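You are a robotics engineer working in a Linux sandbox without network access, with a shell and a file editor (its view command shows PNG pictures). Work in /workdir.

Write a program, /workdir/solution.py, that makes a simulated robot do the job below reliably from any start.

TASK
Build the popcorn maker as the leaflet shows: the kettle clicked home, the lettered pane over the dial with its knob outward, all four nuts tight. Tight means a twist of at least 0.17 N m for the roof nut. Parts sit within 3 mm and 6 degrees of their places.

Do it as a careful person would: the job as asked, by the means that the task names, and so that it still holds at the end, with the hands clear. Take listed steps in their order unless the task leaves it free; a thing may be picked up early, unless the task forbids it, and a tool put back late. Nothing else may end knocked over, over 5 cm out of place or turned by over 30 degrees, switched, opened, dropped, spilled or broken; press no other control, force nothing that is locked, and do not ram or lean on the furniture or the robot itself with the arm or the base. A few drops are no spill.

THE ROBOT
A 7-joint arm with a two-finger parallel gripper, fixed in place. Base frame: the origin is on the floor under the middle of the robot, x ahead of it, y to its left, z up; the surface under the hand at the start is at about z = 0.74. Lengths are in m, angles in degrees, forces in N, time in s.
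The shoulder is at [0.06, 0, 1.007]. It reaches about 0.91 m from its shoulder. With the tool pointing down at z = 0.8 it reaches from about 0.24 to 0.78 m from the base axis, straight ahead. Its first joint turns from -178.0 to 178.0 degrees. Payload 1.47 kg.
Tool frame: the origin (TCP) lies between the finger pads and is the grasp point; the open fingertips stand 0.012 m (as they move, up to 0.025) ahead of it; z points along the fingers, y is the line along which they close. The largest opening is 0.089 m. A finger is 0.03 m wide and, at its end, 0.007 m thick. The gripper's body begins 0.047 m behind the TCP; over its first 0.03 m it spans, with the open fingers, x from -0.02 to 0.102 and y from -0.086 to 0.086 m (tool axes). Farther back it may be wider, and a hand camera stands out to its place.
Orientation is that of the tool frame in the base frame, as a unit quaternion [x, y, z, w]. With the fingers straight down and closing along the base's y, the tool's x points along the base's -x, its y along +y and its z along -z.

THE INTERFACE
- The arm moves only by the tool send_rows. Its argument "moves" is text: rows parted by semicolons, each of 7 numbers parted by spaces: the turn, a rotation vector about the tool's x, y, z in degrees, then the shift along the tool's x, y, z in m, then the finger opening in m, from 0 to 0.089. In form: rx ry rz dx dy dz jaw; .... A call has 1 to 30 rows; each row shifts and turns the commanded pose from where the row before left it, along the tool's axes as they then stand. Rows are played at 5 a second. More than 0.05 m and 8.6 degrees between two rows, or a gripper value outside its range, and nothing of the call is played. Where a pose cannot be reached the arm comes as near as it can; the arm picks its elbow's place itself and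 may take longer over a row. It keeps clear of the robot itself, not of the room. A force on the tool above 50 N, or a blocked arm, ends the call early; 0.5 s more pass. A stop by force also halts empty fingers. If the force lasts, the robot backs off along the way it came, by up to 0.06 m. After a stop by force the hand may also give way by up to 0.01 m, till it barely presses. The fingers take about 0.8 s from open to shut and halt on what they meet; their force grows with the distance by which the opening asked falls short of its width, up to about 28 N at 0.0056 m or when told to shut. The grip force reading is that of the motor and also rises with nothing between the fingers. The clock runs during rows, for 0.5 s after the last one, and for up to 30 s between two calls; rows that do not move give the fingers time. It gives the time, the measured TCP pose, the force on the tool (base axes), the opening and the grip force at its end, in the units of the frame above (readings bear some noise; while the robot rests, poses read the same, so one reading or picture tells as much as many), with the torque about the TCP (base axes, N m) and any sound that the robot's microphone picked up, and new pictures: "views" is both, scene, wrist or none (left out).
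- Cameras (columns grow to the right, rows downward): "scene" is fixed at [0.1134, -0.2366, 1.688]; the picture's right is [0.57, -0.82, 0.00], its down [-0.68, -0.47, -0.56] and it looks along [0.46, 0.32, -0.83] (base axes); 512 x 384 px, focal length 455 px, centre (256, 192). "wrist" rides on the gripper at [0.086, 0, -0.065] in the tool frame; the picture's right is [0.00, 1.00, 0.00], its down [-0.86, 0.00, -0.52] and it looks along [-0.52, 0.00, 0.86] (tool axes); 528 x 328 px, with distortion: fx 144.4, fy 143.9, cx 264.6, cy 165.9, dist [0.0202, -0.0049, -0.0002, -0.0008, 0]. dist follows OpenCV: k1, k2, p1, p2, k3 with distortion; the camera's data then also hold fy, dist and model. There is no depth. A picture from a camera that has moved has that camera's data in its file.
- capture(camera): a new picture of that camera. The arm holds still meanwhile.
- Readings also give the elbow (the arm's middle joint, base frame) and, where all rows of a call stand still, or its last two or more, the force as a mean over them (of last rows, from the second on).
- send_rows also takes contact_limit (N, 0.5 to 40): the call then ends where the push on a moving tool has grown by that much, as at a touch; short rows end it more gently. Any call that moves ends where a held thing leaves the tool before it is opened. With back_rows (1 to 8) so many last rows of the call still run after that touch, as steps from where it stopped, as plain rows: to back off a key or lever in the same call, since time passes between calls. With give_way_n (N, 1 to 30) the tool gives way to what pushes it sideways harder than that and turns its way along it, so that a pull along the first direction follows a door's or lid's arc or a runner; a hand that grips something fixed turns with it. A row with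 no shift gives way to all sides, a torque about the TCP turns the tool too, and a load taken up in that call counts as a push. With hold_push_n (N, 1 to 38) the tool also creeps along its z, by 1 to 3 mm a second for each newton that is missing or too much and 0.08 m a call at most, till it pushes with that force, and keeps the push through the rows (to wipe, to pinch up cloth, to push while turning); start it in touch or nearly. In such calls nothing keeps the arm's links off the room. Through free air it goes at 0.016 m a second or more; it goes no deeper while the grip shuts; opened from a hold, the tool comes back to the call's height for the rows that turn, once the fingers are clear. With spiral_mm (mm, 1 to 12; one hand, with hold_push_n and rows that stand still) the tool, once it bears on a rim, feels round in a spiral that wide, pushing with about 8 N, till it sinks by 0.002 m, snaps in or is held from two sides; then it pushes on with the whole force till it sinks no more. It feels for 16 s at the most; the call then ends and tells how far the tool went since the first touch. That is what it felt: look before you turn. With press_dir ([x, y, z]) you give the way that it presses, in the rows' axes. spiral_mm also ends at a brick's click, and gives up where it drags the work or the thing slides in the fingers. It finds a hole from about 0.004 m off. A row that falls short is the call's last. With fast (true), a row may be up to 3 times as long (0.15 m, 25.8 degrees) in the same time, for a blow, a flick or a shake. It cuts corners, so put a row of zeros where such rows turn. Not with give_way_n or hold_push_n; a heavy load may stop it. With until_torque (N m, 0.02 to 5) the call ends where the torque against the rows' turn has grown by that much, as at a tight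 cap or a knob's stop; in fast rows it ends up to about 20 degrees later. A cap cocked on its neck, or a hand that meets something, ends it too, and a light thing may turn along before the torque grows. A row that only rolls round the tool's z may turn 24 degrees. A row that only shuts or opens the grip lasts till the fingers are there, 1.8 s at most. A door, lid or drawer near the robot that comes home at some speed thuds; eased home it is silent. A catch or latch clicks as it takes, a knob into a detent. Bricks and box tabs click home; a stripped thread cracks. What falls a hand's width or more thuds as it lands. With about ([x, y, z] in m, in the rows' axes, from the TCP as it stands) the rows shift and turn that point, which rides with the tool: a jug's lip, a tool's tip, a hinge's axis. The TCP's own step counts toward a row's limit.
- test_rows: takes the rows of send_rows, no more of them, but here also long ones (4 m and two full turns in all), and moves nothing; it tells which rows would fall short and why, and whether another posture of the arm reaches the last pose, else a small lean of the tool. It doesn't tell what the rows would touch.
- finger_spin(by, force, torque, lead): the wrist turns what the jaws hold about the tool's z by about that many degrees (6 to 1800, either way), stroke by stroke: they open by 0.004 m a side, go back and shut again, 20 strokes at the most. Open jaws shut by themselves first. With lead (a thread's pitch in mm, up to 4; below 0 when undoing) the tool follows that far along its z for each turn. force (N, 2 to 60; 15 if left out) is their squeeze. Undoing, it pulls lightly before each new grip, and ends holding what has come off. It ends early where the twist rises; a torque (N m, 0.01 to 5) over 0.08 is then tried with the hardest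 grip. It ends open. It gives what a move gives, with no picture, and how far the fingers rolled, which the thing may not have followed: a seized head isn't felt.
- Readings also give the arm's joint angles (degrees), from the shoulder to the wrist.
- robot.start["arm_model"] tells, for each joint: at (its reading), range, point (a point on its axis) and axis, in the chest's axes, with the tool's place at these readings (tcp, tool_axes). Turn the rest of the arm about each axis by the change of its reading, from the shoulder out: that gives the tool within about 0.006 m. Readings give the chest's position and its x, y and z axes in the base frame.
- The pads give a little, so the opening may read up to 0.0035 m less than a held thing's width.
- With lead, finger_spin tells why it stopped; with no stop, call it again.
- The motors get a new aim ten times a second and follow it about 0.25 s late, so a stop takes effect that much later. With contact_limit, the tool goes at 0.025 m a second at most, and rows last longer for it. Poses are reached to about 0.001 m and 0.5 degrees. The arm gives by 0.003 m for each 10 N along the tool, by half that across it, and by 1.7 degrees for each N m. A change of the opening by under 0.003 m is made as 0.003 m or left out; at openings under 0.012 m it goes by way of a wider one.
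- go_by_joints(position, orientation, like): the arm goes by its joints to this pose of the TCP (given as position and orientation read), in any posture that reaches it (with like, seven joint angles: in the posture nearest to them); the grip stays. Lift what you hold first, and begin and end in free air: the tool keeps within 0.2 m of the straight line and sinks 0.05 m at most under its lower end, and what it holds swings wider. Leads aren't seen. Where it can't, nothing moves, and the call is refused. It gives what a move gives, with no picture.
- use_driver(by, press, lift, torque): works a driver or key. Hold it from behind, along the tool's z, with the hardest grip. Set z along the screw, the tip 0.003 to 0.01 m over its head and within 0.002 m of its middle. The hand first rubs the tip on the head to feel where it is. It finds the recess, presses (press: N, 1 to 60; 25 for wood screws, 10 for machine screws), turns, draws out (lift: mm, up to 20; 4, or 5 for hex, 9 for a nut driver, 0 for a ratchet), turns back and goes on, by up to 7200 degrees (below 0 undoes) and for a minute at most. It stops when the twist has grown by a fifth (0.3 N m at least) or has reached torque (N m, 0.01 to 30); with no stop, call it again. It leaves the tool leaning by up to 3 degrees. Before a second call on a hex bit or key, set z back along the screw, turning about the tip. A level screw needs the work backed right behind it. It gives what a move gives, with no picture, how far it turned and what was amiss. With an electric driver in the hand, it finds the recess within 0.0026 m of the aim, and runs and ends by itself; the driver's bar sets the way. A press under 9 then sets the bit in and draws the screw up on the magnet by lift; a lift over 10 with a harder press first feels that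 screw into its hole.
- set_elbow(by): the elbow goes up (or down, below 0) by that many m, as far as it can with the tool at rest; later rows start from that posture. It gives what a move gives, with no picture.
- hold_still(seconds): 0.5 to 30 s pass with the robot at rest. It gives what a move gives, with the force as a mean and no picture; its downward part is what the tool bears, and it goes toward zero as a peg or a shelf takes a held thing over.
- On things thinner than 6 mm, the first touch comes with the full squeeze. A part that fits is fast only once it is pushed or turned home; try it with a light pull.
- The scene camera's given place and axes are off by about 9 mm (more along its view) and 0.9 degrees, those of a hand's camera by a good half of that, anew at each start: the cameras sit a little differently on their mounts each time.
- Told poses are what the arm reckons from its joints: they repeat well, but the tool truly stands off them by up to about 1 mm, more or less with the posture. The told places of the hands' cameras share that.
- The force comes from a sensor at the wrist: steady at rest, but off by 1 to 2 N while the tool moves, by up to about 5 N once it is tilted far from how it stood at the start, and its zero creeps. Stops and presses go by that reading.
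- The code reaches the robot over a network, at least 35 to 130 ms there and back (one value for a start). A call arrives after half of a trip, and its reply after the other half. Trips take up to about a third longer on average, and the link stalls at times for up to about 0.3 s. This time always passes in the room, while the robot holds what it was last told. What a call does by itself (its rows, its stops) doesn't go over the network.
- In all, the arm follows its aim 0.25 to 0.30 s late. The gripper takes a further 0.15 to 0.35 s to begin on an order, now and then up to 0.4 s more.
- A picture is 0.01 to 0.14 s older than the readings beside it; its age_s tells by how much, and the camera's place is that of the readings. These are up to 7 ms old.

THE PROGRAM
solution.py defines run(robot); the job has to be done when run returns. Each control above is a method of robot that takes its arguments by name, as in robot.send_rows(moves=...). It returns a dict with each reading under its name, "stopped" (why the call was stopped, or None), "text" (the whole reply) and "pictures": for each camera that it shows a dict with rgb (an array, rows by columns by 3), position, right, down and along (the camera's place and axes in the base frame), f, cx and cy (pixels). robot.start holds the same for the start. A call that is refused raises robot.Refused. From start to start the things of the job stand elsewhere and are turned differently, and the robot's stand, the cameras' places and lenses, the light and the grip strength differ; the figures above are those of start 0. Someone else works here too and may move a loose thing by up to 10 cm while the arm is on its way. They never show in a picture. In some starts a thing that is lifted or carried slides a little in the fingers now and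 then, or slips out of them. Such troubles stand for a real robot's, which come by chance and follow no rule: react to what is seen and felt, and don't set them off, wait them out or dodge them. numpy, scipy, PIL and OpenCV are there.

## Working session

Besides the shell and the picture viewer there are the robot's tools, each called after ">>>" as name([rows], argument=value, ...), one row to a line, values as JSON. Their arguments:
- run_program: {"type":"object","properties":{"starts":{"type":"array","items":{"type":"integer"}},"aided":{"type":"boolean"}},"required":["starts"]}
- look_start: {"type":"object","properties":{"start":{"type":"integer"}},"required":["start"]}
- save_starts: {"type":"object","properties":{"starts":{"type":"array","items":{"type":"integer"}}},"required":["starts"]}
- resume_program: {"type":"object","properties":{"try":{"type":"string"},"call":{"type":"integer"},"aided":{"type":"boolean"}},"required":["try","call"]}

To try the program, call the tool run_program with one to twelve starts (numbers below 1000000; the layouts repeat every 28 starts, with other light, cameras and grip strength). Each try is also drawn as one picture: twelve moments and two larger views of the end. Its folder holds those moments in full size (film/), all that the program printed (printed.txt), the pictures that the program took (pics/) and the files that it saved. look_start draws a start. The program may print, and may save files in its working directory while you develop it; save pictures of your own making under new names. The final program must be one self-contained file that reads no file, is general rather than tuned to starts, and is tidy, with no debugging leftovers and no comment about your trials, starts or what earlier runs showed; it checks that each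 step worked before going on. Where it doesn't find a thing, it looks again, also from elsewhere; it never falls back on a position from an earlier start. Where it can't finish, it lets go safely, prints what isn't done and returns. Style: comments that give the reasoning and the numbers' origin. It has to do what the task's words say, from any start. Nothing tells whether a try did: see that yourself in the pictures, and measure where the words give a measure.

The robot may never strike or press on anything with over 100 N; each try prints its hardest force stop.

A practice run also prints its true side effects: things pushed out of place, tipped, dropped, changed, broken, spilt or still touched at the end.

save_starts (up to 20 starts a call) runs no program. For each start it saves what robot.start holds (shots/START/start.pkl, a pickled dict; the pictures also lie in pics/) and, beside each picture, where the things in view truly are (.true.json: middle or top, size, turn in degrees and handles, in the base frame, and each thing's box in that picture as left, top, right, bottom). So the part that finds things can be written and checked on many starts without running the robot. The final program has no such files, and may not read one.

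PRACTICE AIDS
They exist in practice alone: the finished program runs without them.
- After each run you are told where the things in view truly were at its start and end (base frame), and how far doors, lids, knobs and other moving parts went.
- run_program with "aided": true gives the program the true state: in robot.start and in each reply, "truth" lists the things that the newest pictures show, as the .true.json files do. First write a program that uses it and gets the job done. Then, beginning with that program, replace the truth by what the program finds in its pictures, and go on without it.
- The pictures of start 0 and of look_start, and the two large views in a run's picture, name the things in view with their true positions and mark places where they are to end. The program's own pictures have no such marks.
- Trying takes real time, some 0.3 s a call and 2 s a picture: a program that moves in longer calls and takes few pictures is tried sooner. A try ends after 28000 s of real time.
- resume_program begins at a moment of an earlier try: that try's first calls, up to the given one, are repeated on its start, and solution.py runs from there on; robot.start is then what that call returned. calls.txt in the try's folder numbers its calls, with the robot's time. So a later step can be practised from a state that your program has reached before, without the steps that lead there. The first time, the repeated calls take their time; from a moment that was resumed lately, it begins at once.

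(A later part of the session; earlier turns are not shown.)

```bash
cd /workdir && wc -l dev/p*.py && cat dev/p1_head.py dev/p2_arm.py
```

```text
  131 dev/p1_head.py
  185 dev/p2_arm.py
  253 dev/p3_vision.py
  223 dev/p4_parts.py
  264 dev/p5_find.py
  281 dev/p6_hand.py
  205 dev/p7_look.py
  388 dev/p8_job.py
 1930 total
"""Builds the popcorn maker in the order of its leaflet.

The hand camera is calibrated on the maker's base. Every part is then found, measured by
fitting its known edges to close pictures, gripped, measured again in the fingers, felt into
its place, and checked there.

Lengths are in m, angles in degrees, forces in N. The sizes of the parts and of the hand were
measured in calibrated pictures; the other figures of the robot come from its description.
"""
import itertools

import cv2
import numpy as np
from scipy import ndimage
from scipy.spatial.transform import Rotation

#<dev
import json as _json, os as _os, time as _time
cv2.setNumThreads(1)
np.set_printoptions(precision=4, suppress=True, linewidth=200)
_DEV = {'t': 0.0, 'n': 0, 'pic': 0, 'call': 0, 'on': True}
_KEYS = {'time','position','orientation','ft_force','ft_torque','finger_gap','gripper_force','joint angles','elbow','chest position','chest axes','stopped','text','pictures','truth','taken','mean force',"joints allow a turn about the tool's z of"}
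def log(*a):
    line = ' '.join(f'{x:.4f}' if isinstance(x, float) else str(x) for x in a)
    if not _DEV['on']:
        print(line); return
    with open('log.txt', 'a') as f:
        f.write(f"[{_DEV['t']:.0f}s c{_DEV['call']} p{_DEV['pic']}] {line}\n")
def dbg(name, view, E, size=300, pad=14):
    if len(E) == 0 or _DEV.get('nodbg'): return
    uv = view.project(E[:, :3]); lo, hi = uv.min(0) - pad, uv.max(0) + pad
    c = (lo + hi) / 2; s = size / min(500, (hi - lo).max())
    M = np.array([[s, 0, size / 2 - s * c[0]], [0, s, size / 2 - s * c[1]]])
    im = cv2.warpAffine(np.ascontiguousarray(view.rgb[..., ::-1]).astype(np.uint8), M, (size, size), flags=cv2.INTER_CUBIC)
    for p in uv @ M[:, :2].T + M[:, 2]:
        if abs(p).max() < 2000: cv2.circle(im, (int(p[0] * 8), int(p[1] * 8)), 6, (0, 255, 0), -1, cv2.LINE_AA, 3)
    _DEV['n'] += 1
    cv2.putText(im, f"{_DEV['n']} p{getattr(view,'number',0)} {name}", (2, 12), 0, 0.42, (255, 0, 255), 1, cv2.LINE_AA)
    if _DEV['on']: cv2.imwrite(f"dbg_{_DEV['n']:03d}.jpg", im)
    else: _DEV.setdefault('ims', []).append(im)
#>dev

# ---------------------------------------------------------------------------- geometry

X, Y, Z = np.eye(3)
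DOWN = np.diag([1.0, -1.0, -1.0])  # fingers down, the camera on the side away from the robot


class Failed(Exception):
    """A step did not work."""


def turn(vector):
    """The rotation matrix of a rotation vector in degrees."""
    return cv2.Rodrigues(np.radians(np.asarray(vector, float)))[0]


def rotvec(matrix):
    return Rotation.from_matrix(matrix).as_rotvec(degrees=True)


def unit(vector):
    return vector / max(np.linalg.norm(vector), 1e-12)


def level(heading):
    """The level unit vector that points along a heading."""
    return np.array([np.cos(np.radians(heading)), np.sin(np.radians(heading)), 0.0])


def heading_of(vector):
    return np.degrees(np.arctan2(vector[1], vector[0]))


def wrap(angle, period=360.0):
    return (angle + period / 2) % period - period / 2


def tipping(axis):
    """The shortest rotation, as a vector, that takes the vertical to this axis."""
    return unit(np.cross(Z, axis)) * np.degrees(np.arccos(np.clip(axis[2], -1, 1)))


def flat_distance(a, b):
    return np.linalg.norm((np.asarray(a) - b)[..., :2], axis=-1)


class Pose:
    """A position p and a rotation matrix R; a @ b chains two poses."""

    def __init__(self, p=(0, 0, 0), R=None):
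        self.p = np.array(p, float)
        self.R = np.eye(3) if R is None else R

    def __matmul__(self, other):
        return Pose(self(other.p), self.R @ other.R)

    def __call__(self, points):
        return np.asarray(points, float) @ self.R.T + self.p

    def __add__(self, shift):
        return Pose(self.p + shift, self.R)

    def inverse(self):
        return Pose(-self.p @ self.R, self.R.T)

    def at_height(self, z):
        return self + (z - self.p[2]) * Z

    @property
    def yaw(self):
        return heading_of(self.R[:, 0])

    @property
    def tilt(self):
        return np.degrees(np.arccos(np.clip(self.R[2, 2], -1, 1)))
    #<dev
    def __repr__(self):
        return f'<{self.p[0]:.4f} {self.p[1]:.4f} {self.p[2]:.4f} yaw {self.yaw:.1f} tilt {self.tilt:.1f}>'
    #>dev


def upright(p, yaw=0.0):
    return Pose(p, turn(yaw * Z))


def hand_axes(heading, lean=0.0):
    """Tool axes with the camera toward `heading`; a lean above 0 swings the fingers that way."""
    return turn(heading * Z) @ turn(-lean * Y) @ DOWN


# ---------------------------------------------------------------------------- the arm

SHOULDER = np.array([0.06, 0.0, 1.007])
CAMERA = Pose((0.086, 0.0, -0.065), turn(-31.15 * Y) @ turn(90 * Z))  # in the tool frame
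OPEN = 0.089


def tip_length(gap):
    """How far the fingertips stand ahead of the TCP: they swing on links 0.055 m long."""
    return np.sqrt(0.055 ** 2 - (gap / 2 - 0.009) ** 2) - 0.030


def hand_boxes(gap):
    """Boxes round the hand and wrist in the tool frame, as [box, low or high corner, axis]."""
    tip, half = tip_length(gap), gap / 2
    boxes = [((-0.021, -0.048, -0.077), (0.021, 0.048, -0.047)),  # front of the body
             ((-0.037, -0.050, -0.150), (0.037, 0.050, -0.077)),  # body
             ((-0.048, -0.048, -0.270), (0.048, 0.048, -0.150)),  # wrist
             ((0.069, -0.015, -0.095), (0.103, 0.015, -0.049)),   # camera
             ((0.030, -0.005, -0.125), (0.075, 0.005, -0.075)),   # its stalk
             ((-0.062, -0.018, -0.125), (-0.025, 0.018, -0.081))]  # housing opposite it
    finger = [((-0.015, half, tip - 0.026), (0.015, half + 0.007, tip)),
              ((-0.005, half, tip - 0.026), (0.005, half + 0.014, tip - 0.007)),  # rib on its back
              ((-0.016, half, tip - 0.060), (0.016, half + 0.016, tip - 0.026)),
              ((-0.016, half / 2, -0.060), (0.016, half + 0.032, tip - 0.046)),
              ((-0.012, 0.030, -0.095), (0.012, 0.058 + 0.32 * gap, -0.045))]
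    boxes += finger + [((a[0], -b[1], a[2]), (b[0], -a[1], b[2])) for a, b in finger]
    return np.array(boxes)


def corners(box):
    return np.array(list(itertools.product(*np.transpose(box))))


def wrist_state(tool):
    """With the elbow on top: the spare reach at a tool pose, and the last two joints' angles.

    From the arm's model: upper arm 0.298 m, forearm 0.351 m with its axis 12.75 degrees below
    that line, and the wrist's centre 0.247 m behind the TCP and 0.076 m aside.
    """
    along = tool.R[:, 2]
    flange = tool.p - SHOULDER - 0.247 * along
    forearm = unit(flange)
    for _ in range(3):
        aside = unit(forearm - (forearm @ along) * along)
        wrist = flange - 0.076 * aside
        length = np.linalg.norm(wrist)
        bend = np.arccos(min(1, (length ** 2 + 0.351 ** 2 - 0.298 ** 2) / (2 * length * 0.351)))
        pitch = np.arcsin(wrist[2] / length) - bend - np.radians(12.75)
        forearm = np.cos(pitch) * unit(wrist * (1, 1, 0)) + np.sin(pitch) * Z
    return (0.649 - length, np.degrees(np.arccos(np.clip(forearm @ along, -1, 1))),
            np.degrees(np.arctan2(-aside @ tool.R[:, 1], aside @ tool.R[:, 0])))


def reachable(tool):
    """Neither stretched nor folded flat, the wrist bent, and clear of its stops at 175."""
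    spare, bend, roll = wrist_state(tool)
    folded = bend < 15 or tool.R[:, 2] @ level(heading_of(tool.p)) > 0.3 and spare > 0.36
    return 0.008 < spare < 0.48 and abs(roll) < 150 and not folded


def between(a, b, step, turn_step=8.0):
    """Poses on a straight line from a to b; the hand never rolls through its joint's stop."""
    def split(tool):
        tip = tipping(-tool.R[:, 2])
        roll = heading_of((turn(-tip) @ tool.R)[:, 0])
        azimuth = heading_of(tool.p)
        return tip, azimuth + wrap(roll - azimuth)

    (tip_a, roll_a), (tip_b, roll_b) = split(a), split(b)
    angle = np.hypot(np.linalg.norm(tip_b - tip_a), roll_b - roll_a) * 1.05
    count = max(1, int(np.ceil(max(np.linalg.norm(b.p - a.p) / step, angle / turn_step))))
    return [Pose(a.p + s * (b.p - a.p),
                 turn(tip_a + s * (tip_b - tip_a)) @ hand_axes(roll_a + s * (roll_b - roll_a)))
            for s in np.arange(1, count + 1) / count]


class Arm:
    """Moves the tool by poses in the base frame.

    Rows add to the robot's own aim, which it does not report. `aim` is our reckoning of it.
    """

    def __init__(self, robot):
        self.robot = robot
        self.jaw = min(OPEN, robot.start["finger_gap"])
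        self.loaded = False  # whether the fingers are meant to be holding something
        self.sounds = []
        self._read(robot.start)
        self._resync()

    def _read(self, reply):
        self.reply = reply
        self.tool = Pose(reply["position"], Rotation.from_quat(reply["orientation"]).as_matrix())
        self.gap = reply["finger_gap"]
        self.force = np.array(reply["ft_force"])
        self.stopped = reply["stopped"]
        self.sounds.append(str(reply.get("heard")))
        _DEV['t'] = reply['time']  #dev

    def _resync(self):
        self.aim, self.arrivals = self.tool, 1

    def call(self, name, **arguments):
        """Calls a control that leaves the robot's aim where the tool ends."""
        _DEV['call'] += 1  #dev
        self._read(getattr(self.robot, name)(**arguments))
        log(name, {k: v for k, v in arguments.items() if k != 'moves'}, self.tool, 'gap', self.gap, 'F', self.force, '|', self.stopped and self.stopped[:90], '|', ' / '.join(l for l in self.reply['text'].split('\n') if l.split(':')[0] not in ('time', 'position', 'orientation', 'ft_force', 'finger_gap', 'gripper_force', 'joint angles', 'elbow', 'chest position', 'chest axes', 'stopped') and not l.startswith(('joints allow','stopped in'))))  #dev
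        self._resync()
        return self.reply

    def play(self, poses, **options):
        """Sends one row for each pose. True if all of them were played."""
        for first in range(0, len(poses), 30):
            rows = []
            for pose in poses[first:first + 30]:
                move = self.aim.inverse() @ pose
                rows.append(" ".join(f"{v:.5f}" for v in (*rotvec(move.R), *move.p, self.jaw)))
                self.aim = pose
            _DEV['call'] += 1  #dev
            self._read(self.robot.send_rows(moves="; ".join(rows), **options))
            if 'hold_push_n' in options or 'give_way_n' in options or self.stopped or set(self.reply) - _KEYS: log('  rows', len(rows), options, 'off', np.round((self.tool.p - self.aim.p) * 1e3, 1), self.tool, 'gap', self.gap, 'F', self.force, '|', self.stopped and self.stopped[:90], '|', ' / '.join(l for l in self.reply['text'].split('\n') if l.split(':')[0] not in ('time', 'position', 'orientation', 'ft_force', 'finger_gap', 'gripper_force', 'joint angles', 'elbow', 'chest position', 'chest axes', 'stopped') and not l.startswith(('joints allow','stopped in'))))  #dev
            if self.stopped or "hold_push_n" in options or "give_way_n" in options:
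                self._resync()
            if self.stopped:
                if self.loaded and "left the tool" in self.stopped:
                    raise Failed("a part slipped out of the fingers")
                return False
        return True

    def push(self, target, step=0.002, **options):
        """A straight move that may meet something. True if it was not stopped."""
        return self.play(between(self.aim, target, step), **options)

    def go(self, *targets, step=0.045, rest=0):
        """Straight moves through free air, checked at the end."""
        for _ in range(3):
            poses = []
            for target in targets:
                poses += between(poses[-1] if poses else self.aim, target, step)
            if not self.play(poses + poses[-1:] * rest):
                if "left the tool" in self.stopped:
                    continue  # empty fingers have only come off something that they touched
                raise Failed(f"a move was stopped: {self.stopped}")
            miss = self.tool.p - self.aim.p
            twist = rotvec(self.tool.R @ self.aim.R.T)
            if np.linalg.norm(miss) < 0.004 and np.linalg.norm(twist) < 1.5:
                # The joints move in steps of about 1.5 mm at the tool, so each arrival is a
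                # noisy reading of the robot's aim: average them.
                self.arrivals = min(self.arrivals + 1, 8)
                self.aim = Pose(self.aim.p + miss / self.arrivals,
                                turn(twist / self.arrivals) @ self.aim.R)
                return
            log('  missed', targets[-1], miss, twist, self.reply['joint angles'])  #dev
            self._resync()
            targets = targets[-1:]
        raise Failed("the arm does not reach a pose")

    def settle(self, target, tolerance=0.0003, point=(0, 0, 0), tries=6):
        """Goes to a pose until a point that rides with the tool is sideways within tolerance.

        A slightly different height puts the joints on other steps, and so gives a new chance.
        """
        nudge = np.zeros(3)
        for attempt in range(tries):
            self.go(target + nudge, step=0.015)
            miss = (self.tool(point) - target(point)) * (1, 1, 0)
            if np.linalg.norm(miss) < tolerance * (1 + attempt / 6):
                break
            nudge = 0.5 * nudge * (1, 1, 0) - 0.6 * miss + 0.0007 * ((attempt + 1) % 3) * Z
        log('  settle', attempt, np.round(miss * 1e3, 2))  #dev

    def grip(self, opening):
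        self.jaw = opening
        self.play([self.aim] * 3)
        log('  grip', opening, '->', self.gap, self.reply['gripper_force'], self.force)  #dev

    def untwist(self, tool):
        """Goes to a pose high in free air, in the plain posture with the elbow on top."""
        _, bend, roll = wrist_state(tool)
        like = [heading_of(tool.p - SHOULDER), -10, 0, 120, 0, bend, roll]
        self.call("go_by_joints", position=tool.p.tolist(),
                  orientation=Rotation.from_matrix(tool.R).as_quat().tolist(),
                  like=[float(angle) for angle in like])
```

```bash
cd /workdir && cat dev/p4_parts.py
```

```text
# ---------------------------------------------------------------------------- the parts
# Each part's frame has its origin under its middle, and z up; the base's is on its deck.

TABLE, MAT = 0.740, 0.748
DECK = 0.050        # the deck's height over the mat
ROD = 0.065         # the rods stand this far from the base's middle along both of its axes
ROD_TOP = 0.133     # over the deck
POST_TOP = 0.120


def base_outline(eye):
    return np.vstack([square(0.0823, 0, 16, 1, 0.008),
                      fourfold(shifted(square(0.0102, 0, 3, -1, 0.002), ROD, ROD))])


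def catcher_outline(eye):
    return np.vstack([square(0.0502, 0.024, 10, 1, 0.008), ring(0.0201, 0.003, 24)])


def kettle_outline(eye):
    return np.vstack([ring(0.0279, 0.048, 32), ring(0.0248, 0.048, 24),
                      cylinder(0.028, 0, 0.048, eye, 16)])


def lid_outline(eye):
    return np.vstack([ring(0.029, 0.010, 32), cylinder(0.0078, 0.012, 0.023, eye, 16, 0, 2)])


def stirrer_outline(eye):
    edges = [cylinder(0.007, 0.006, 0.032, eye, 12, 0, 5)]
    if eye[2] > 0.040:
        edges += [ring(0.0068, 0.032, 12), ring(0.003, 0.032, 10, -1)]
    side = 0.001 * np.sign(eye[1])
    for end in (-1, 1):
        edges += [line((0.009 * end, y, z), (0.022 * end, y, z), 4)
                  for y, z in ((-side, 0.008), (side, 0.001))]
    return np.vstack(edges)


def nut_outline(eye):
    edges = [cylinder(0.0124, 0.004, 0.018, eye, 24, 0, 5)]
    if eye[2] > 0.030:
        edges += [ring(0.0124, 0.018, 16), ring(0.003, 0.018, 12, -1)]
    elif eye[2] < -0.010:
        edges += [ring(0.0124, 0.004, 16), ring(0.003, 0, 8, -1), cylinder(0.0065, 0, 0.004, eye, 12, 0, 1)]
    else:
        edges.append(cylinder(0.0065, 0, 0.003, eye, 12, 0, 2))
    return np.vstack(edges)


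def post_top(z):
    half, slot, floor = 0.010, 0.0019, 0.0061
    return np.vstack([ring(0.0032, z, 12, -1),
                      fourfold(line((half, -half + 0.001, z), (half, -slot - 0.001, z), 3),
                               line((half, slot + 0.001, z), (half, half - 0.001, z), 3),
                               line((half, -slot, z), (floor, -slot, z), 1),
                               line((floor, -slot, z), (floor, slot, z), 1),
                               line((floor, slot, z), (half, slot, z), 1))])


def post_outline(eye):
    edges = [post_top(0.124)] if eye[2] > 0.124 else []
    for quarter in QUARTERS:
        x, y, _ = quarter.inverse()(eye)
        if x > 0.010:
            edges.append(placed(line((0.01, -0.009, 0), (0.01, 0.009, 0), 6), quarter))
        if (x > 0.010) != (y > 0.010):
            edges.append(placed(line((0.01, 0.01, 0), (0.01, 0.01, 0.124), 14), quarter))
    return np.vstack(edges)


def roof_outline(eye):
    return np.vstack([square(0.0818, 0.0055, 12, 0, 0.008), square(0.0421, 0.0055, 10, 1, 0.003),
                      fourfold(shifted(ring(0.0034, 0.0055, 8), ROD, ROD))])


def band(low, high, eye):
    """The outline of a pane's coloured band; the pane lies in its frame's x-z plane."""
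    side = 1.0 if eye[1] > 0 else -1.0
    near, far, end = 0.0019 * side, -0.0019 * side, 0.0516
    edges = [line((-end, far, high), (end, far, high), 16),
             line((-end, near, low if abs(eye[1]) > 0.008 else high),
                  (end, near, low if abs(eye[1]) > 0.008 else high), 16)]
    for x in (-end, end):
        edges.append(line((x, far, high), (x, near, high), 2))
        if abs(eye[1]) > 0.008:
            edges.append(line((x, near, low), (x, near, high), 4))
    return np.vstack(edges)


def pane_outline(eye):
    return band(0.1025, 0.1157, eye)


def hatch_outline(eye):
    return band(0.0853, 0.1163, eye)


def rack_outline(eye):
    return np.vstack([line((-0.066, y, 0.013), (0.066, y, 0.013), 20) for y in (-0.007, 0.007)]
                     + [line((x, -0.006, 0.013), (x, 0.006, 0.013), 6) for x in (-0.066, 0.066)])


def spread(low, high, step=0.005):
    return np.linspace(low, high, int(np.ceil((high - low) / step)) + 1)


def tube(radius, low, high):
    count = max(1, int(radius / 0.0008))
    return np.vstack([ring(radius, z, count)[:, :3] for z in spread(low, high)])


def block(half_x, half_y, low, high, step=0.005):
    axes = spread(-half_x, half_x, step), spread(-half_y, half_y, step), spread(low, high, step)
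    return np.stack(np.meshgrid(*axes), -1).reshape(-1, 3)


def around(points):
    return np.vstack([quarter(points) for quarter in QUARTERS])


class Grip:
    """A way to hold a part: the tool's pose in the part's frame, and the width it grips."""

    def __init__(self, spot, width, depth, yaw, lean):
        """The pads close on `spot`, with the fingertips `depth` beyond it."""
        axes = hand_axes(yaw, lean)
        self.tool = Pose(spot - (tip_length(width) - depth) * axes[:, 2], axes)
        self.spot, self.width = np.array(spot), width


ROUND, SQUARE, FLAT = range(0, 360, 15), range(0, 360, 90), (0, 180)
LEANS = (0, 12, 24, 36)


def grips_on(height, width, depth, yaws, leans=LEANS):
    return [Grip(height * Z, width, depth, yaw, lean) for yaw in yaws for lean in leans]


class Sort:
    """What like parts share.

    outline(eye): their edges. body: points that fill them. grips: for fitting them;
    rough_grips: only for moving them about. yaws: turns that leave them the same in their
    place. symmetry: the period and step in which yaws are tried in pictures. tumbles: the
    tilts at which they also come to rest. stroke: how far they slide into their place.
    """

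    def __init__(self, name, outline, body, grips=(), rough_grips=(), yaws=ROUND,
                 symmetry=(1, 1), tumbles=(), stroke=0.0):
        self.name, self.outline, self.pieces, self.body = name, outline, body, np.vstack(body)
        self.grips, self.all_grips = grips, [*grips, *rough_grips]
        self.yaws, self.symmetry, self.tumbles, self.stroke = yaws, symmetry, tumbles, stroke
        low, high = self.body.min(0), self.body.max(0)
        self.middle, self.radius, self.height = (low + high) / 2, high[0], high[2]


BASE = Sort("base", base_outline,
            [block(0.082, 0.082, -DECK, 0, 0.012), tube(0.020, 0, 0.028),
             around(tube(0.002, 0, ROD_TOP) + (ROD, ROD, 0))],
            grips_on(0.016, 0.040, 0.008, SQUARE, (0, 12)), symmetry=(90, 3))
CATCHER = Sort("catcher", catcher_outline,
               [block(0.05, 0.05, 0, 0.003, 0.01), around(block(0.05, 0, 0, 0.024) + 0.0485 * Y)],
               [Grip(quarter((along, 0.0485, 0.016)), 0.003, 0.008, quarter.yaw + yaw, lean)
                for quarter in QUARTERS for along in (-0.015, 0.015)
                for yaw in FLAT for lean in (0, 12)],
               yaws=SQUARE, symmetry=(90, 5), stroke=0.028)
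KETTLE = Sort("kettle", kettle_outline, [tube(0.028, 0, 0.048), tube(0.025, 0.02, 0.048)],
              grips_on(0.036, 0.056, 0.008, ROUND, (0, 12)),
              grips_on(0.034, 0.056, 0.006, ROUND, (24, 36, 48)), stroke=0.010)
# Only upright fingers fit into the kettle with the stirrer.
STIRRER = Sort("stirrer", stirrer_outline, [tube(0.007, 0, 0.032), block(0.0225, 0.001, 0, 0.008)],
               grips_on(0.027, 0.014, 0.006, ROUND, [0]),
               grips_on(0.025, 0.014, 0.004, ROUND, (-12, 12, 24)),
               symmetry=(180, 15), tumbles=[90], stroke=0.026)
LID = Sort("lid", lid_outline,
           [tube(radius, 0.010, 0.010) for radius in (0.013, 0.018, 0.023, 0.029)]
           + [tube(0.024, 0, 0.005), tube(0.008, 0.010, 0.023)],
           grips_on(0.018, 0.016, 0.0055, ROUND, [0]),
           grips_on(0.018, 0.016, 0.003, ROUND, [12]) + grips_on(0.018, 0.016, 0.0005, ROUND, [24]),
           stroke=0.008)
POST = Sort("post", post_outline, [block(0.01, 0.01, 0, 0.124, 0.007)],
            grips_on(0.112, 0.020, 0.010, SQUARE), yaws=SQUARE, symmetry=(90, 10),
            stroke=ROD_TOP + 0.004)
RACK = Sort("rack", rack_outline, [block(0.066, 0.007, 0, 0.013, 0.007)], symmetry=(180, 4))
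PANE_BODY = block(0.0585, 0, 0, 0.119, 0.007)
# A deep grip keeps a pane from turning; a hand that leans far has no room for it.
PANE_GRIPS = (grips_on(0.100, 0.003, 0.014, FLAT, (0, 12, 24))
              + grips_on(0.109, 0.003, 0.010, FLAT, (36, 48)))
PANE = Sort("side pane", pane_outline, [PANE_BODY], PANE_GRIPS, yaws=FLAT, stroke=ROD_TOP)
HATCH = Sort("lettered pane", hatch_outline, [PANE_BODY], PANE_GRIPS, yaws=[0], stroke=ROD_TOP)
ROOF = Sort("roof", roof_outline,
            [block(0.082, 0.082, 0, 0.0055, 0.01), tube(0.016, 0.017, 0.017),
             tube(0.010, 0.02, 0.038)],
            grips_on(0.031, 0.020, 0.007, ROUND, [0])
            + grips_on(0.031, 0.020, 0.005, ROUND, (12, 24)),
            yaws=SQUARE, symmetry=(90, 3), stroke=0.013)
# A nut on its side is stood up with fingers that lean 39 degrees one way to take it (more, and
# the camera would touch the table) and 51 the other way to set it down. If its top faces the
# robot, it is first turned round with upright fingers.
NUT = Sort("nut", nut_outline, [tube(0.0125, 0.004, 0.018), tube(0.0065, 0, 0.004)],
           grips_on(0.012, 0.025, 0.006, ROUND, [0]) + grips_on(0.012, 0.025, 0.003, ROUND, [0]),
           [Grip((0, -0.0013, 0.0133), 0.025, 0, 270, 51)]
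           + grips_on(0.012, 0.025, 0.003, ROUND, (-20, 20))
           + grips_on(0.011, 0.025, 0.008, (90, 270), (-90, 90)),
           tumbles=(38, 90), stroke=0.008)

SMALL = (NUT, STIRRER)  # both of brass, and alike from afar
PANES = (PANE, HATCH)


class Part:
    def __init__(self, sort, pose):
        self.sort, self.pose, self.built = sort, pose, False
        self.certainty = 0.0  # that it is of this sort

    def points(self):
        return self.pose(self.sort.body)

    def middle(self):
        return self.pose(self.sort.middle)
```

```bash
cd /workdir && cat dev/p6_hand.py
```

```text
# ---------------------------------------------------------------------------- handling

def clearance(tool, gap, points):
    """The distance from the hand to the nearest of some points."""
    local = tool.inverse()(points)
    local = local[(np.abs(local - (0.02, 0, -0.12)) < (0.11, 0.12, 0.18)).all(1)]
    if len(local) == 0:
        return 0.03
    boxes = hand_boxes(gap)
    outside = np.maximum(boxes[:, None, 0] - local, local - boxes[:, None, 1]).clip(0)
    return np.sqrt((outside ** 2).sum(2).min())


def hand_corners(tool, gap):
    return tool(np.vstack([corners(box) for box in hand_boxes(gap)]))


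def within_reach(tool):
    """The pose, drawn in toward the robot or pushed out from it as far as the arm needs."""
    outward = level(heading_of(tool.p - SHOULDER))
    while wrist_state(tool)[0] < 0.012 and np.hypot(*tool.p[:2]) > 0.4:
        tool = tool + -0.004 * outward
    return tool


def viewpoint(camera, heading, lean):
    axes = hand_axes(heading, lean)
    return within_reach(Pose(camera - axes @ CAMERA.p, axes))


def rise(tool):
    """The way out from a grip: as near to straight up as the fingers' faces allow."""
    return unit(Z - tool.R[2, 1] * tool.R[:, 1])


class Hand:
    """Moves among the parts, picks them up, carries them and sets them down."""

    def __init__(self, robot):
        self.arm = Arm(robot)
        self.mount = np.zeros(6)  # the camera's shift and turn from where it is said to be
        self.floor = None
        self.leaflet = np.zeros((0, 3))
        self.parts = []
        self.held = None          # the part in the fingers,
        self.hold = None          # its pose in the tool frame,
        self.grip = None          # the way it was taken,
        self.sighted = None       # and where the camera sees it, which is off by a little

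    def snap(self):
        _DEV['call'] += 1; _DEV['pic'] += 1  #dev
        reply = self.arm.robot.capture(camera="wrist")
        view = View(reply["pictures"]["wrist"], self.arm.tool.p, self.arm.gap, self.mount)
        #<dev
        view.number = _DEV['pic']; view.truth = reply.get('truth')
        with open('pics.txt', 'a') as f: f.write(_json.dumps({'n': _DEV['pic'], 'tcp': self.arm.tool.p.tolist(), 'gap': self.arm.gap, 'mount': self.mount.tolist(), 'held': self.held and self.held.sort.name, 'hold': self.held and [self.hold.p.tolist(), self.hold.R.tolist()], 'truth': view.truth, 'tag': _DEV.get('tag')}) + '\n')
        #>dev
        return view

    def obstacles(self, but=None):
        return np.vstack([self.leaflet] + [part.points() for part in self.parts
                                           if part not in (but, self.held)])

    def above_all(self, tool):
        """The pose raised until the hand and its load clear everything that stands."""
        bottom = hand_corners(tool, self.arm.jaw)[:, 2].min()
        if self.held:
            bottom = min(bottom, (tool @ self.hold)(self.held.sort.body)[:, 2].min() - 0.01)
        roofed = any(part.sort is ROOF and part.built for part in self.parts)
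        skyline = MAT + DECK + ROD_TOP + (0.030 if roofed else 0)
        return tool + max(0, skyline + 0.015 - bottom) * Z

    def climb(self, tool):
        heights = spread(tool.p[2], self.above_all(tool).p[2], 0.04)
        return [within_reach(tool.at_height(z)) for z in heights[1:]]

    def travel(self, target, rest=0):
        """Goes up, across and down to a pose."""
        up, down = [self.arm.aim] + self.climb(self.arm.aim), self.climb(target)[::-1] + [target]
        # A turn of the hand can swing its load lower than it hangs at either end.
        across = [within_reach(self.above_all(tool)) for tool in between(up[-1], down[0], 0.045)]
        self.arm.go(*up[1:], *across[:-1], *down, rest=rest)

    def withdraw(self):
        """Rises over everything."""
        self.arm.go(self.arm.aim, *self.climb(self.arm.aim))
        # The elbow drifts aside over many moves, and would take the wrist to its stops.
        if abs(self.arm.reply["joint angles"][2]) > 45:
            log('  elbow', self.arm.reply['joint angles'])  #dev
            self.start_afresh()

    def start_afresh(self):
        """Unwinds the arm. Going by joints may sink the tool by 0.05 m, so it rises first."""
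        safe = self.above_all(self.arm.aim + -0.05 * Z) + 0.05 * Z
        if safe.p[2] > self.arm.aim.p[2] + 0.001:
            self.arm.play(between(self.arm.aim, self.above_all(self.arm.aim), 0.04))
            self.arm.play(between(self.arm.aim, within_reach(safe), 0.04))
        self.arm.untwist(Pose((0.46, 0.2, max(1.04, safe.p[2])), hand_axes(0, 10)))

    def look(self, camera, heading=0.0, lean=0.0):
        """A picture with the camera at a place, or as much higher as it takes to be clear."""
        tool, obstacles = viewpoint(camera, heading, lean), self.obstacles()
        while clearance(tool, OPEN, obstacles) < 0.015 and tool.p[2] < 1.1:
            tool = within_reach(tool + 0.01 * Z)
        self.travel(tool, rest=1)
        return self.snap()

    def look_at(self, points, camera):
        """A picture from a place, with the hand turned so that it shows the points well."""
        def cost(choice):
            tool = viewpoint(camera, *choice)
            lens = tool @ CAMERA
            x, y, z = lens.inverse()(points).T
            # The part of the picture that is sharp and lies above the fingers.
            inside = (np.abs(x) < 1.3 * z) & (-0.9 * z < y) & (y < 0.12 * z)
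            return (10 * (not reachable(tool)) - 5 * inside.mean() + choice[1] / 60
                    + 30 * flat_distance(lens.p, camera) + np.abs(x / z).mean() / 2
                    + abs(wrap(choice[0] - self.arm.aim.yaw)) / 360)

        azimuth = heading_of(camera - SHOULDER)
        choices = itertools.product(azimuth + np.arange(-120, 121, 30), (0, 15, 30))
        return self.look(camera, *min(choices, key=cost))

    def drawback(self, tool, gap, points, stroke):
        """A cost for working at a tool pose and up to `stroke` above it; infinite if we cannot."""
        top = tool + stroke * Z
        if tool.tilt < 120 or not (reachable(tool) and reachable(top)):
            return np.inf
        hand = hand_corners(tool, gap)
        room = clearance(tool, gap, points)
        if room < 0.001 or (hand[:, 2] - self.floor.height(hand, 0.002)).min() < 0.0004:
            return np.inf
        spare, bend, roll = wrist_state(top)
        return ((max(0, 0.012 - room) / 0.005) ** 2 + (max(0, 0.04 - spare) / 0.02) ** 2
                + (roll / 110) ** 4 + max(0, 30 - bend) / 15 + (180 - tool.tilt) / 24)

    def plan(self, part, goals, grips, stroke):
        """The best grip and goal: reachable and clear both where the part is and where it goes."""
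        others, known = self.obstacles(but=part), {}
        best, choice = np.inf, None
        for grip in grips:
            tool = part.pose @ grip.tool
            first = self.drawback(tool, min(OPEN, grip.width + 0.016), others, 0.05)
            # Pads that close on a slope would push the part away along the table.
            first += (tool.R[2, 1] / 0.15) ** 2 if abs(tool.R[2, 1]) < 0.35 else np.inf
            for goal in goals if first < best else []:
                there = goal @ grip.tool
                key = np.round(np.append(there.p * 1000, there.R * 100)).astype(int).tobytes()
                if key not in known:
                    known[key] = self.drawback(there, grip.width + 0.004, others, stroke + 0.02)
                if first + known[key] < best:
                    best, choice = first + known[key], (grip, goal)
        log('plan', part.sort.name, part.pose, round(best, 2), choice and (part.pose @ choice[0].tool, choice[1] @ choice[0].tool))  #dev
        return choice

    def close_on(self, part, grip):
        """From just above a grip, goes down and shuts the fingers."""
        arm, tool = self.arm, part.pose @ grip.tool
        arm.go(tool + 0.04 * rise(tool))
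        if not arm.push(tool, step=0.005, contact_limit=4):
            raise Failed(f"the fingers met something on their way to the {part.sort.name}")
        arm.settle(tool, 0.0005, tries=3)
        arm.grip(0)
        # The pads give, so the opening reads a little under the width.
        if not -0.004 < arm.gap - grip.width < 0.002 or arm.gap < 0.001:
            raise Failed(f"the fingers missed the {part.sort.name}")
        hold = arm.tool.inverse() @ part.pose
        # The fingers have drawn the part to the middle between them, and square to their faces.
        closing = hold.R @ grip.tool.R[:, 1]
        if part.sort.yaws is ROUND or part.sort is ROOF:
            closing = unit(Y - hold.R[1, 2] * hold.R[:, 2])
        axes = turn(np.degrees(np.cross(closing, Y))) @ hold.R
        self.hold = Pose(hold(grip.spot) * (1, 0, 1) - axes @ grip.spot, axes)
        self.held, self.grip, arm.loaded = part, grip, True
        _DEV['tag'] = 'gripped ' + part.sort.name  #dev
        if part.sort not in PANES:
            self.sighted, _ = self.fit_held(self.snap(), self.hold)

    def approach(self, part, grip):
        """Goes to just above a grip, and looks whether the part is still there."""
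        self.arm.jaw = min(OPEN, grip.width + 0.016)
        tool = part.pose @ grip.tool
        self.travel(tool + 0.045 * rise(tool), rest=1)
        if part.sort not in PANES:  # from there a pane shows only its edge
            _DEV['tag'] = 'pregrasp ' + part.sort.name  #dev
            view = self.snap()
            pose, _ = fit_pose([view], part.sort.outline, part.pose, (0.001, 0.001, 0, 0, 0, 1))
            seen = resemblance([view], part.sort, pose)
            log('  pregrasp', part.sort.name, round(seen, 2), np.round((pose.p - part.pose.p) * 1e3, 1)); dbg('pre', view, placed(part.sort.outline(pose.inverse()(view.camera.p)), pose))  #dev
            if seen < 0.25:
                raise Failed(f"the {part.sort.name} is no longer where it was")
            part.pose = pose

    def pick(self, part, grip):
        self.approach(part, grip)
        self.close_on(part, grip)
        self.arm.go(self.arm.aim + 0.03 * Z, step=0.007)

    def fit_held(self, view, hold):
        """The held part's pose in the tool frame; it can only slide or swing between the pads."""
        sort, pads = self.held.sort, view.tool @ Pose(self.hold(self.grip.spot))
        pose, _ = fit_pose([view], sort.outline, view.tool @ hold,
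                           (0.001, 0.0003, 0.002, 0.3, 2, 0.5), about=pads)
        return view.tool.inverse() @ pose, resemblance([view], sort, pose)

    def watch_held(self):
        """Takes a picture, and follows the held part if it has slid in the fingers."""
        view, sort = self.snap(), self.held.sort
        #<dev
        tr = ''
        if view.truth:
            c = (view.tool @ self.hold)(sort.middle); t = min(view.truth, key=lambda t: np.linalg.norm(c - t['centre']))
            tr = f"TRUE {np.round((t['centre'] - c) * 1e3, 1)} tilt {t['tilt']} vs {(view.tool @ self.hold).tilt:.0f}"
        if sort in PANES: log('  held', sort.name, tr)
        #>dev
        if sort in PANES:  # the camera sees it edge on, which tells nothing
            return view
        pads = Pose(self.hold(self.grip.spot))
        drops = np.outer(np.arange(-0.004, 0.021, 0.001), -Z)
        guesses = []
        for swing in range(-20, 21, 2):
            pose = view.tool @ moved(self.sighted, np.array([0, 0, 0, 0, swing, 0]), pads)
            scores = likeness([view], sort.outline, pose, drops)
            guesses.append((scores.max(), view.tool.inverse() @ (pose + drops[scores.argmax()])))
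        seen, score = self.fit_held(view, max(guesses, key=lambda guess: guess[0])[1])
        still = resemblance([view], sort, view.tool @ self.sighted)
        change = seen @ self.sighted.inverse()
        slid = score > still + 0.12
        #<dev
        log('  held', sort.name, 'like', round(still, 2), round(score, 2), 'SLID' if slid else '', 'd', np.round(view.tool.R @ ((change @ self.hold)(sort.middle) - self.hold(sort.middle)) * 1e3, 1), round(rotvec(change.R)[1], 1), tr)
        dbg('held', view, placed(sort.outline((view.tool @ seen).inverse()(view.camera.p)), view.tool @ seen))
        #>dev
        if slid:
            self.hold, self.sighted = change @ self.hold, seen
        for piece in sort.pieces:
            view.hide((view.tool @ self.hold)(piece))
        return view

    def above(self, goal):
        """How far the held part still stands above its goal."""
        return (self.arm.tool @ self.hold).p[2] - goal.p[2]

    def feel(self, force, spiral=None):
        """Presses straight down, if need be feeling round for a hole."""
        options = {"spiral_mm": spiral} if spiral else {}
        self.arm.play([self.arm.aim] * 3, hold_push_n=force,
                      press_dir=(-self.arm.aim.R[2]).tolist(), **options)
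        if not self.arm.stopped:
            # The robot's aim now lies deeper than the tool, by what the arm gives.
            self.arm.aim = self.arm.aim + -force / 1500 * Z

    def release(self):
        arm = self.arm
        self.held.pose = arm.tool @ self.hold
        self.held, arm.loaded = None, False
        arm.grip(self.grip.width + 0.006)
        arm.go(arm.aim + 0.03 * rise(arm.aim), step=0.01)

    def set_down(self, goal):
        self.travel(goal @ self.hold.inverse() + 0.025 * Z, rest=1)
        self.watch_held()
        self.arm.go(goal @ self.hold.inverse() + 0.015 * Z)
        self.arm.push(self.arm.aim + -0.025 * Z, step=0.003, contact_limit=3)
        self.release()

    def touch(self, point, aside):
        """Shuts the fingers and feels how far something stands above a point; None if nothing.

        The hand stands `aside`, in its own axes.
        """
        arm = self.arm
        axes = hand_axes(arm.aim.yaw)
        tool = Pose(point + axes @ aside + tip_length(0) * Z, axes)
        arm.go(arm.aim + max(0, tool.p[2] + 0.02 - arm.aim.p[2]) * Z)
        arm.grip(0)
        arm.go(tool.at_height(arm.aim.p[2]), rest=1)
        if arm.push(tool + -0.005 * Z, step=0.003, contact_limit=2):
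            return None
        log('  touch', round((arm.tool.p[2] - tool.p[2]) * 1e3, 1))  #dev
        return arm.tool.p[2] - tool.p[2]
```

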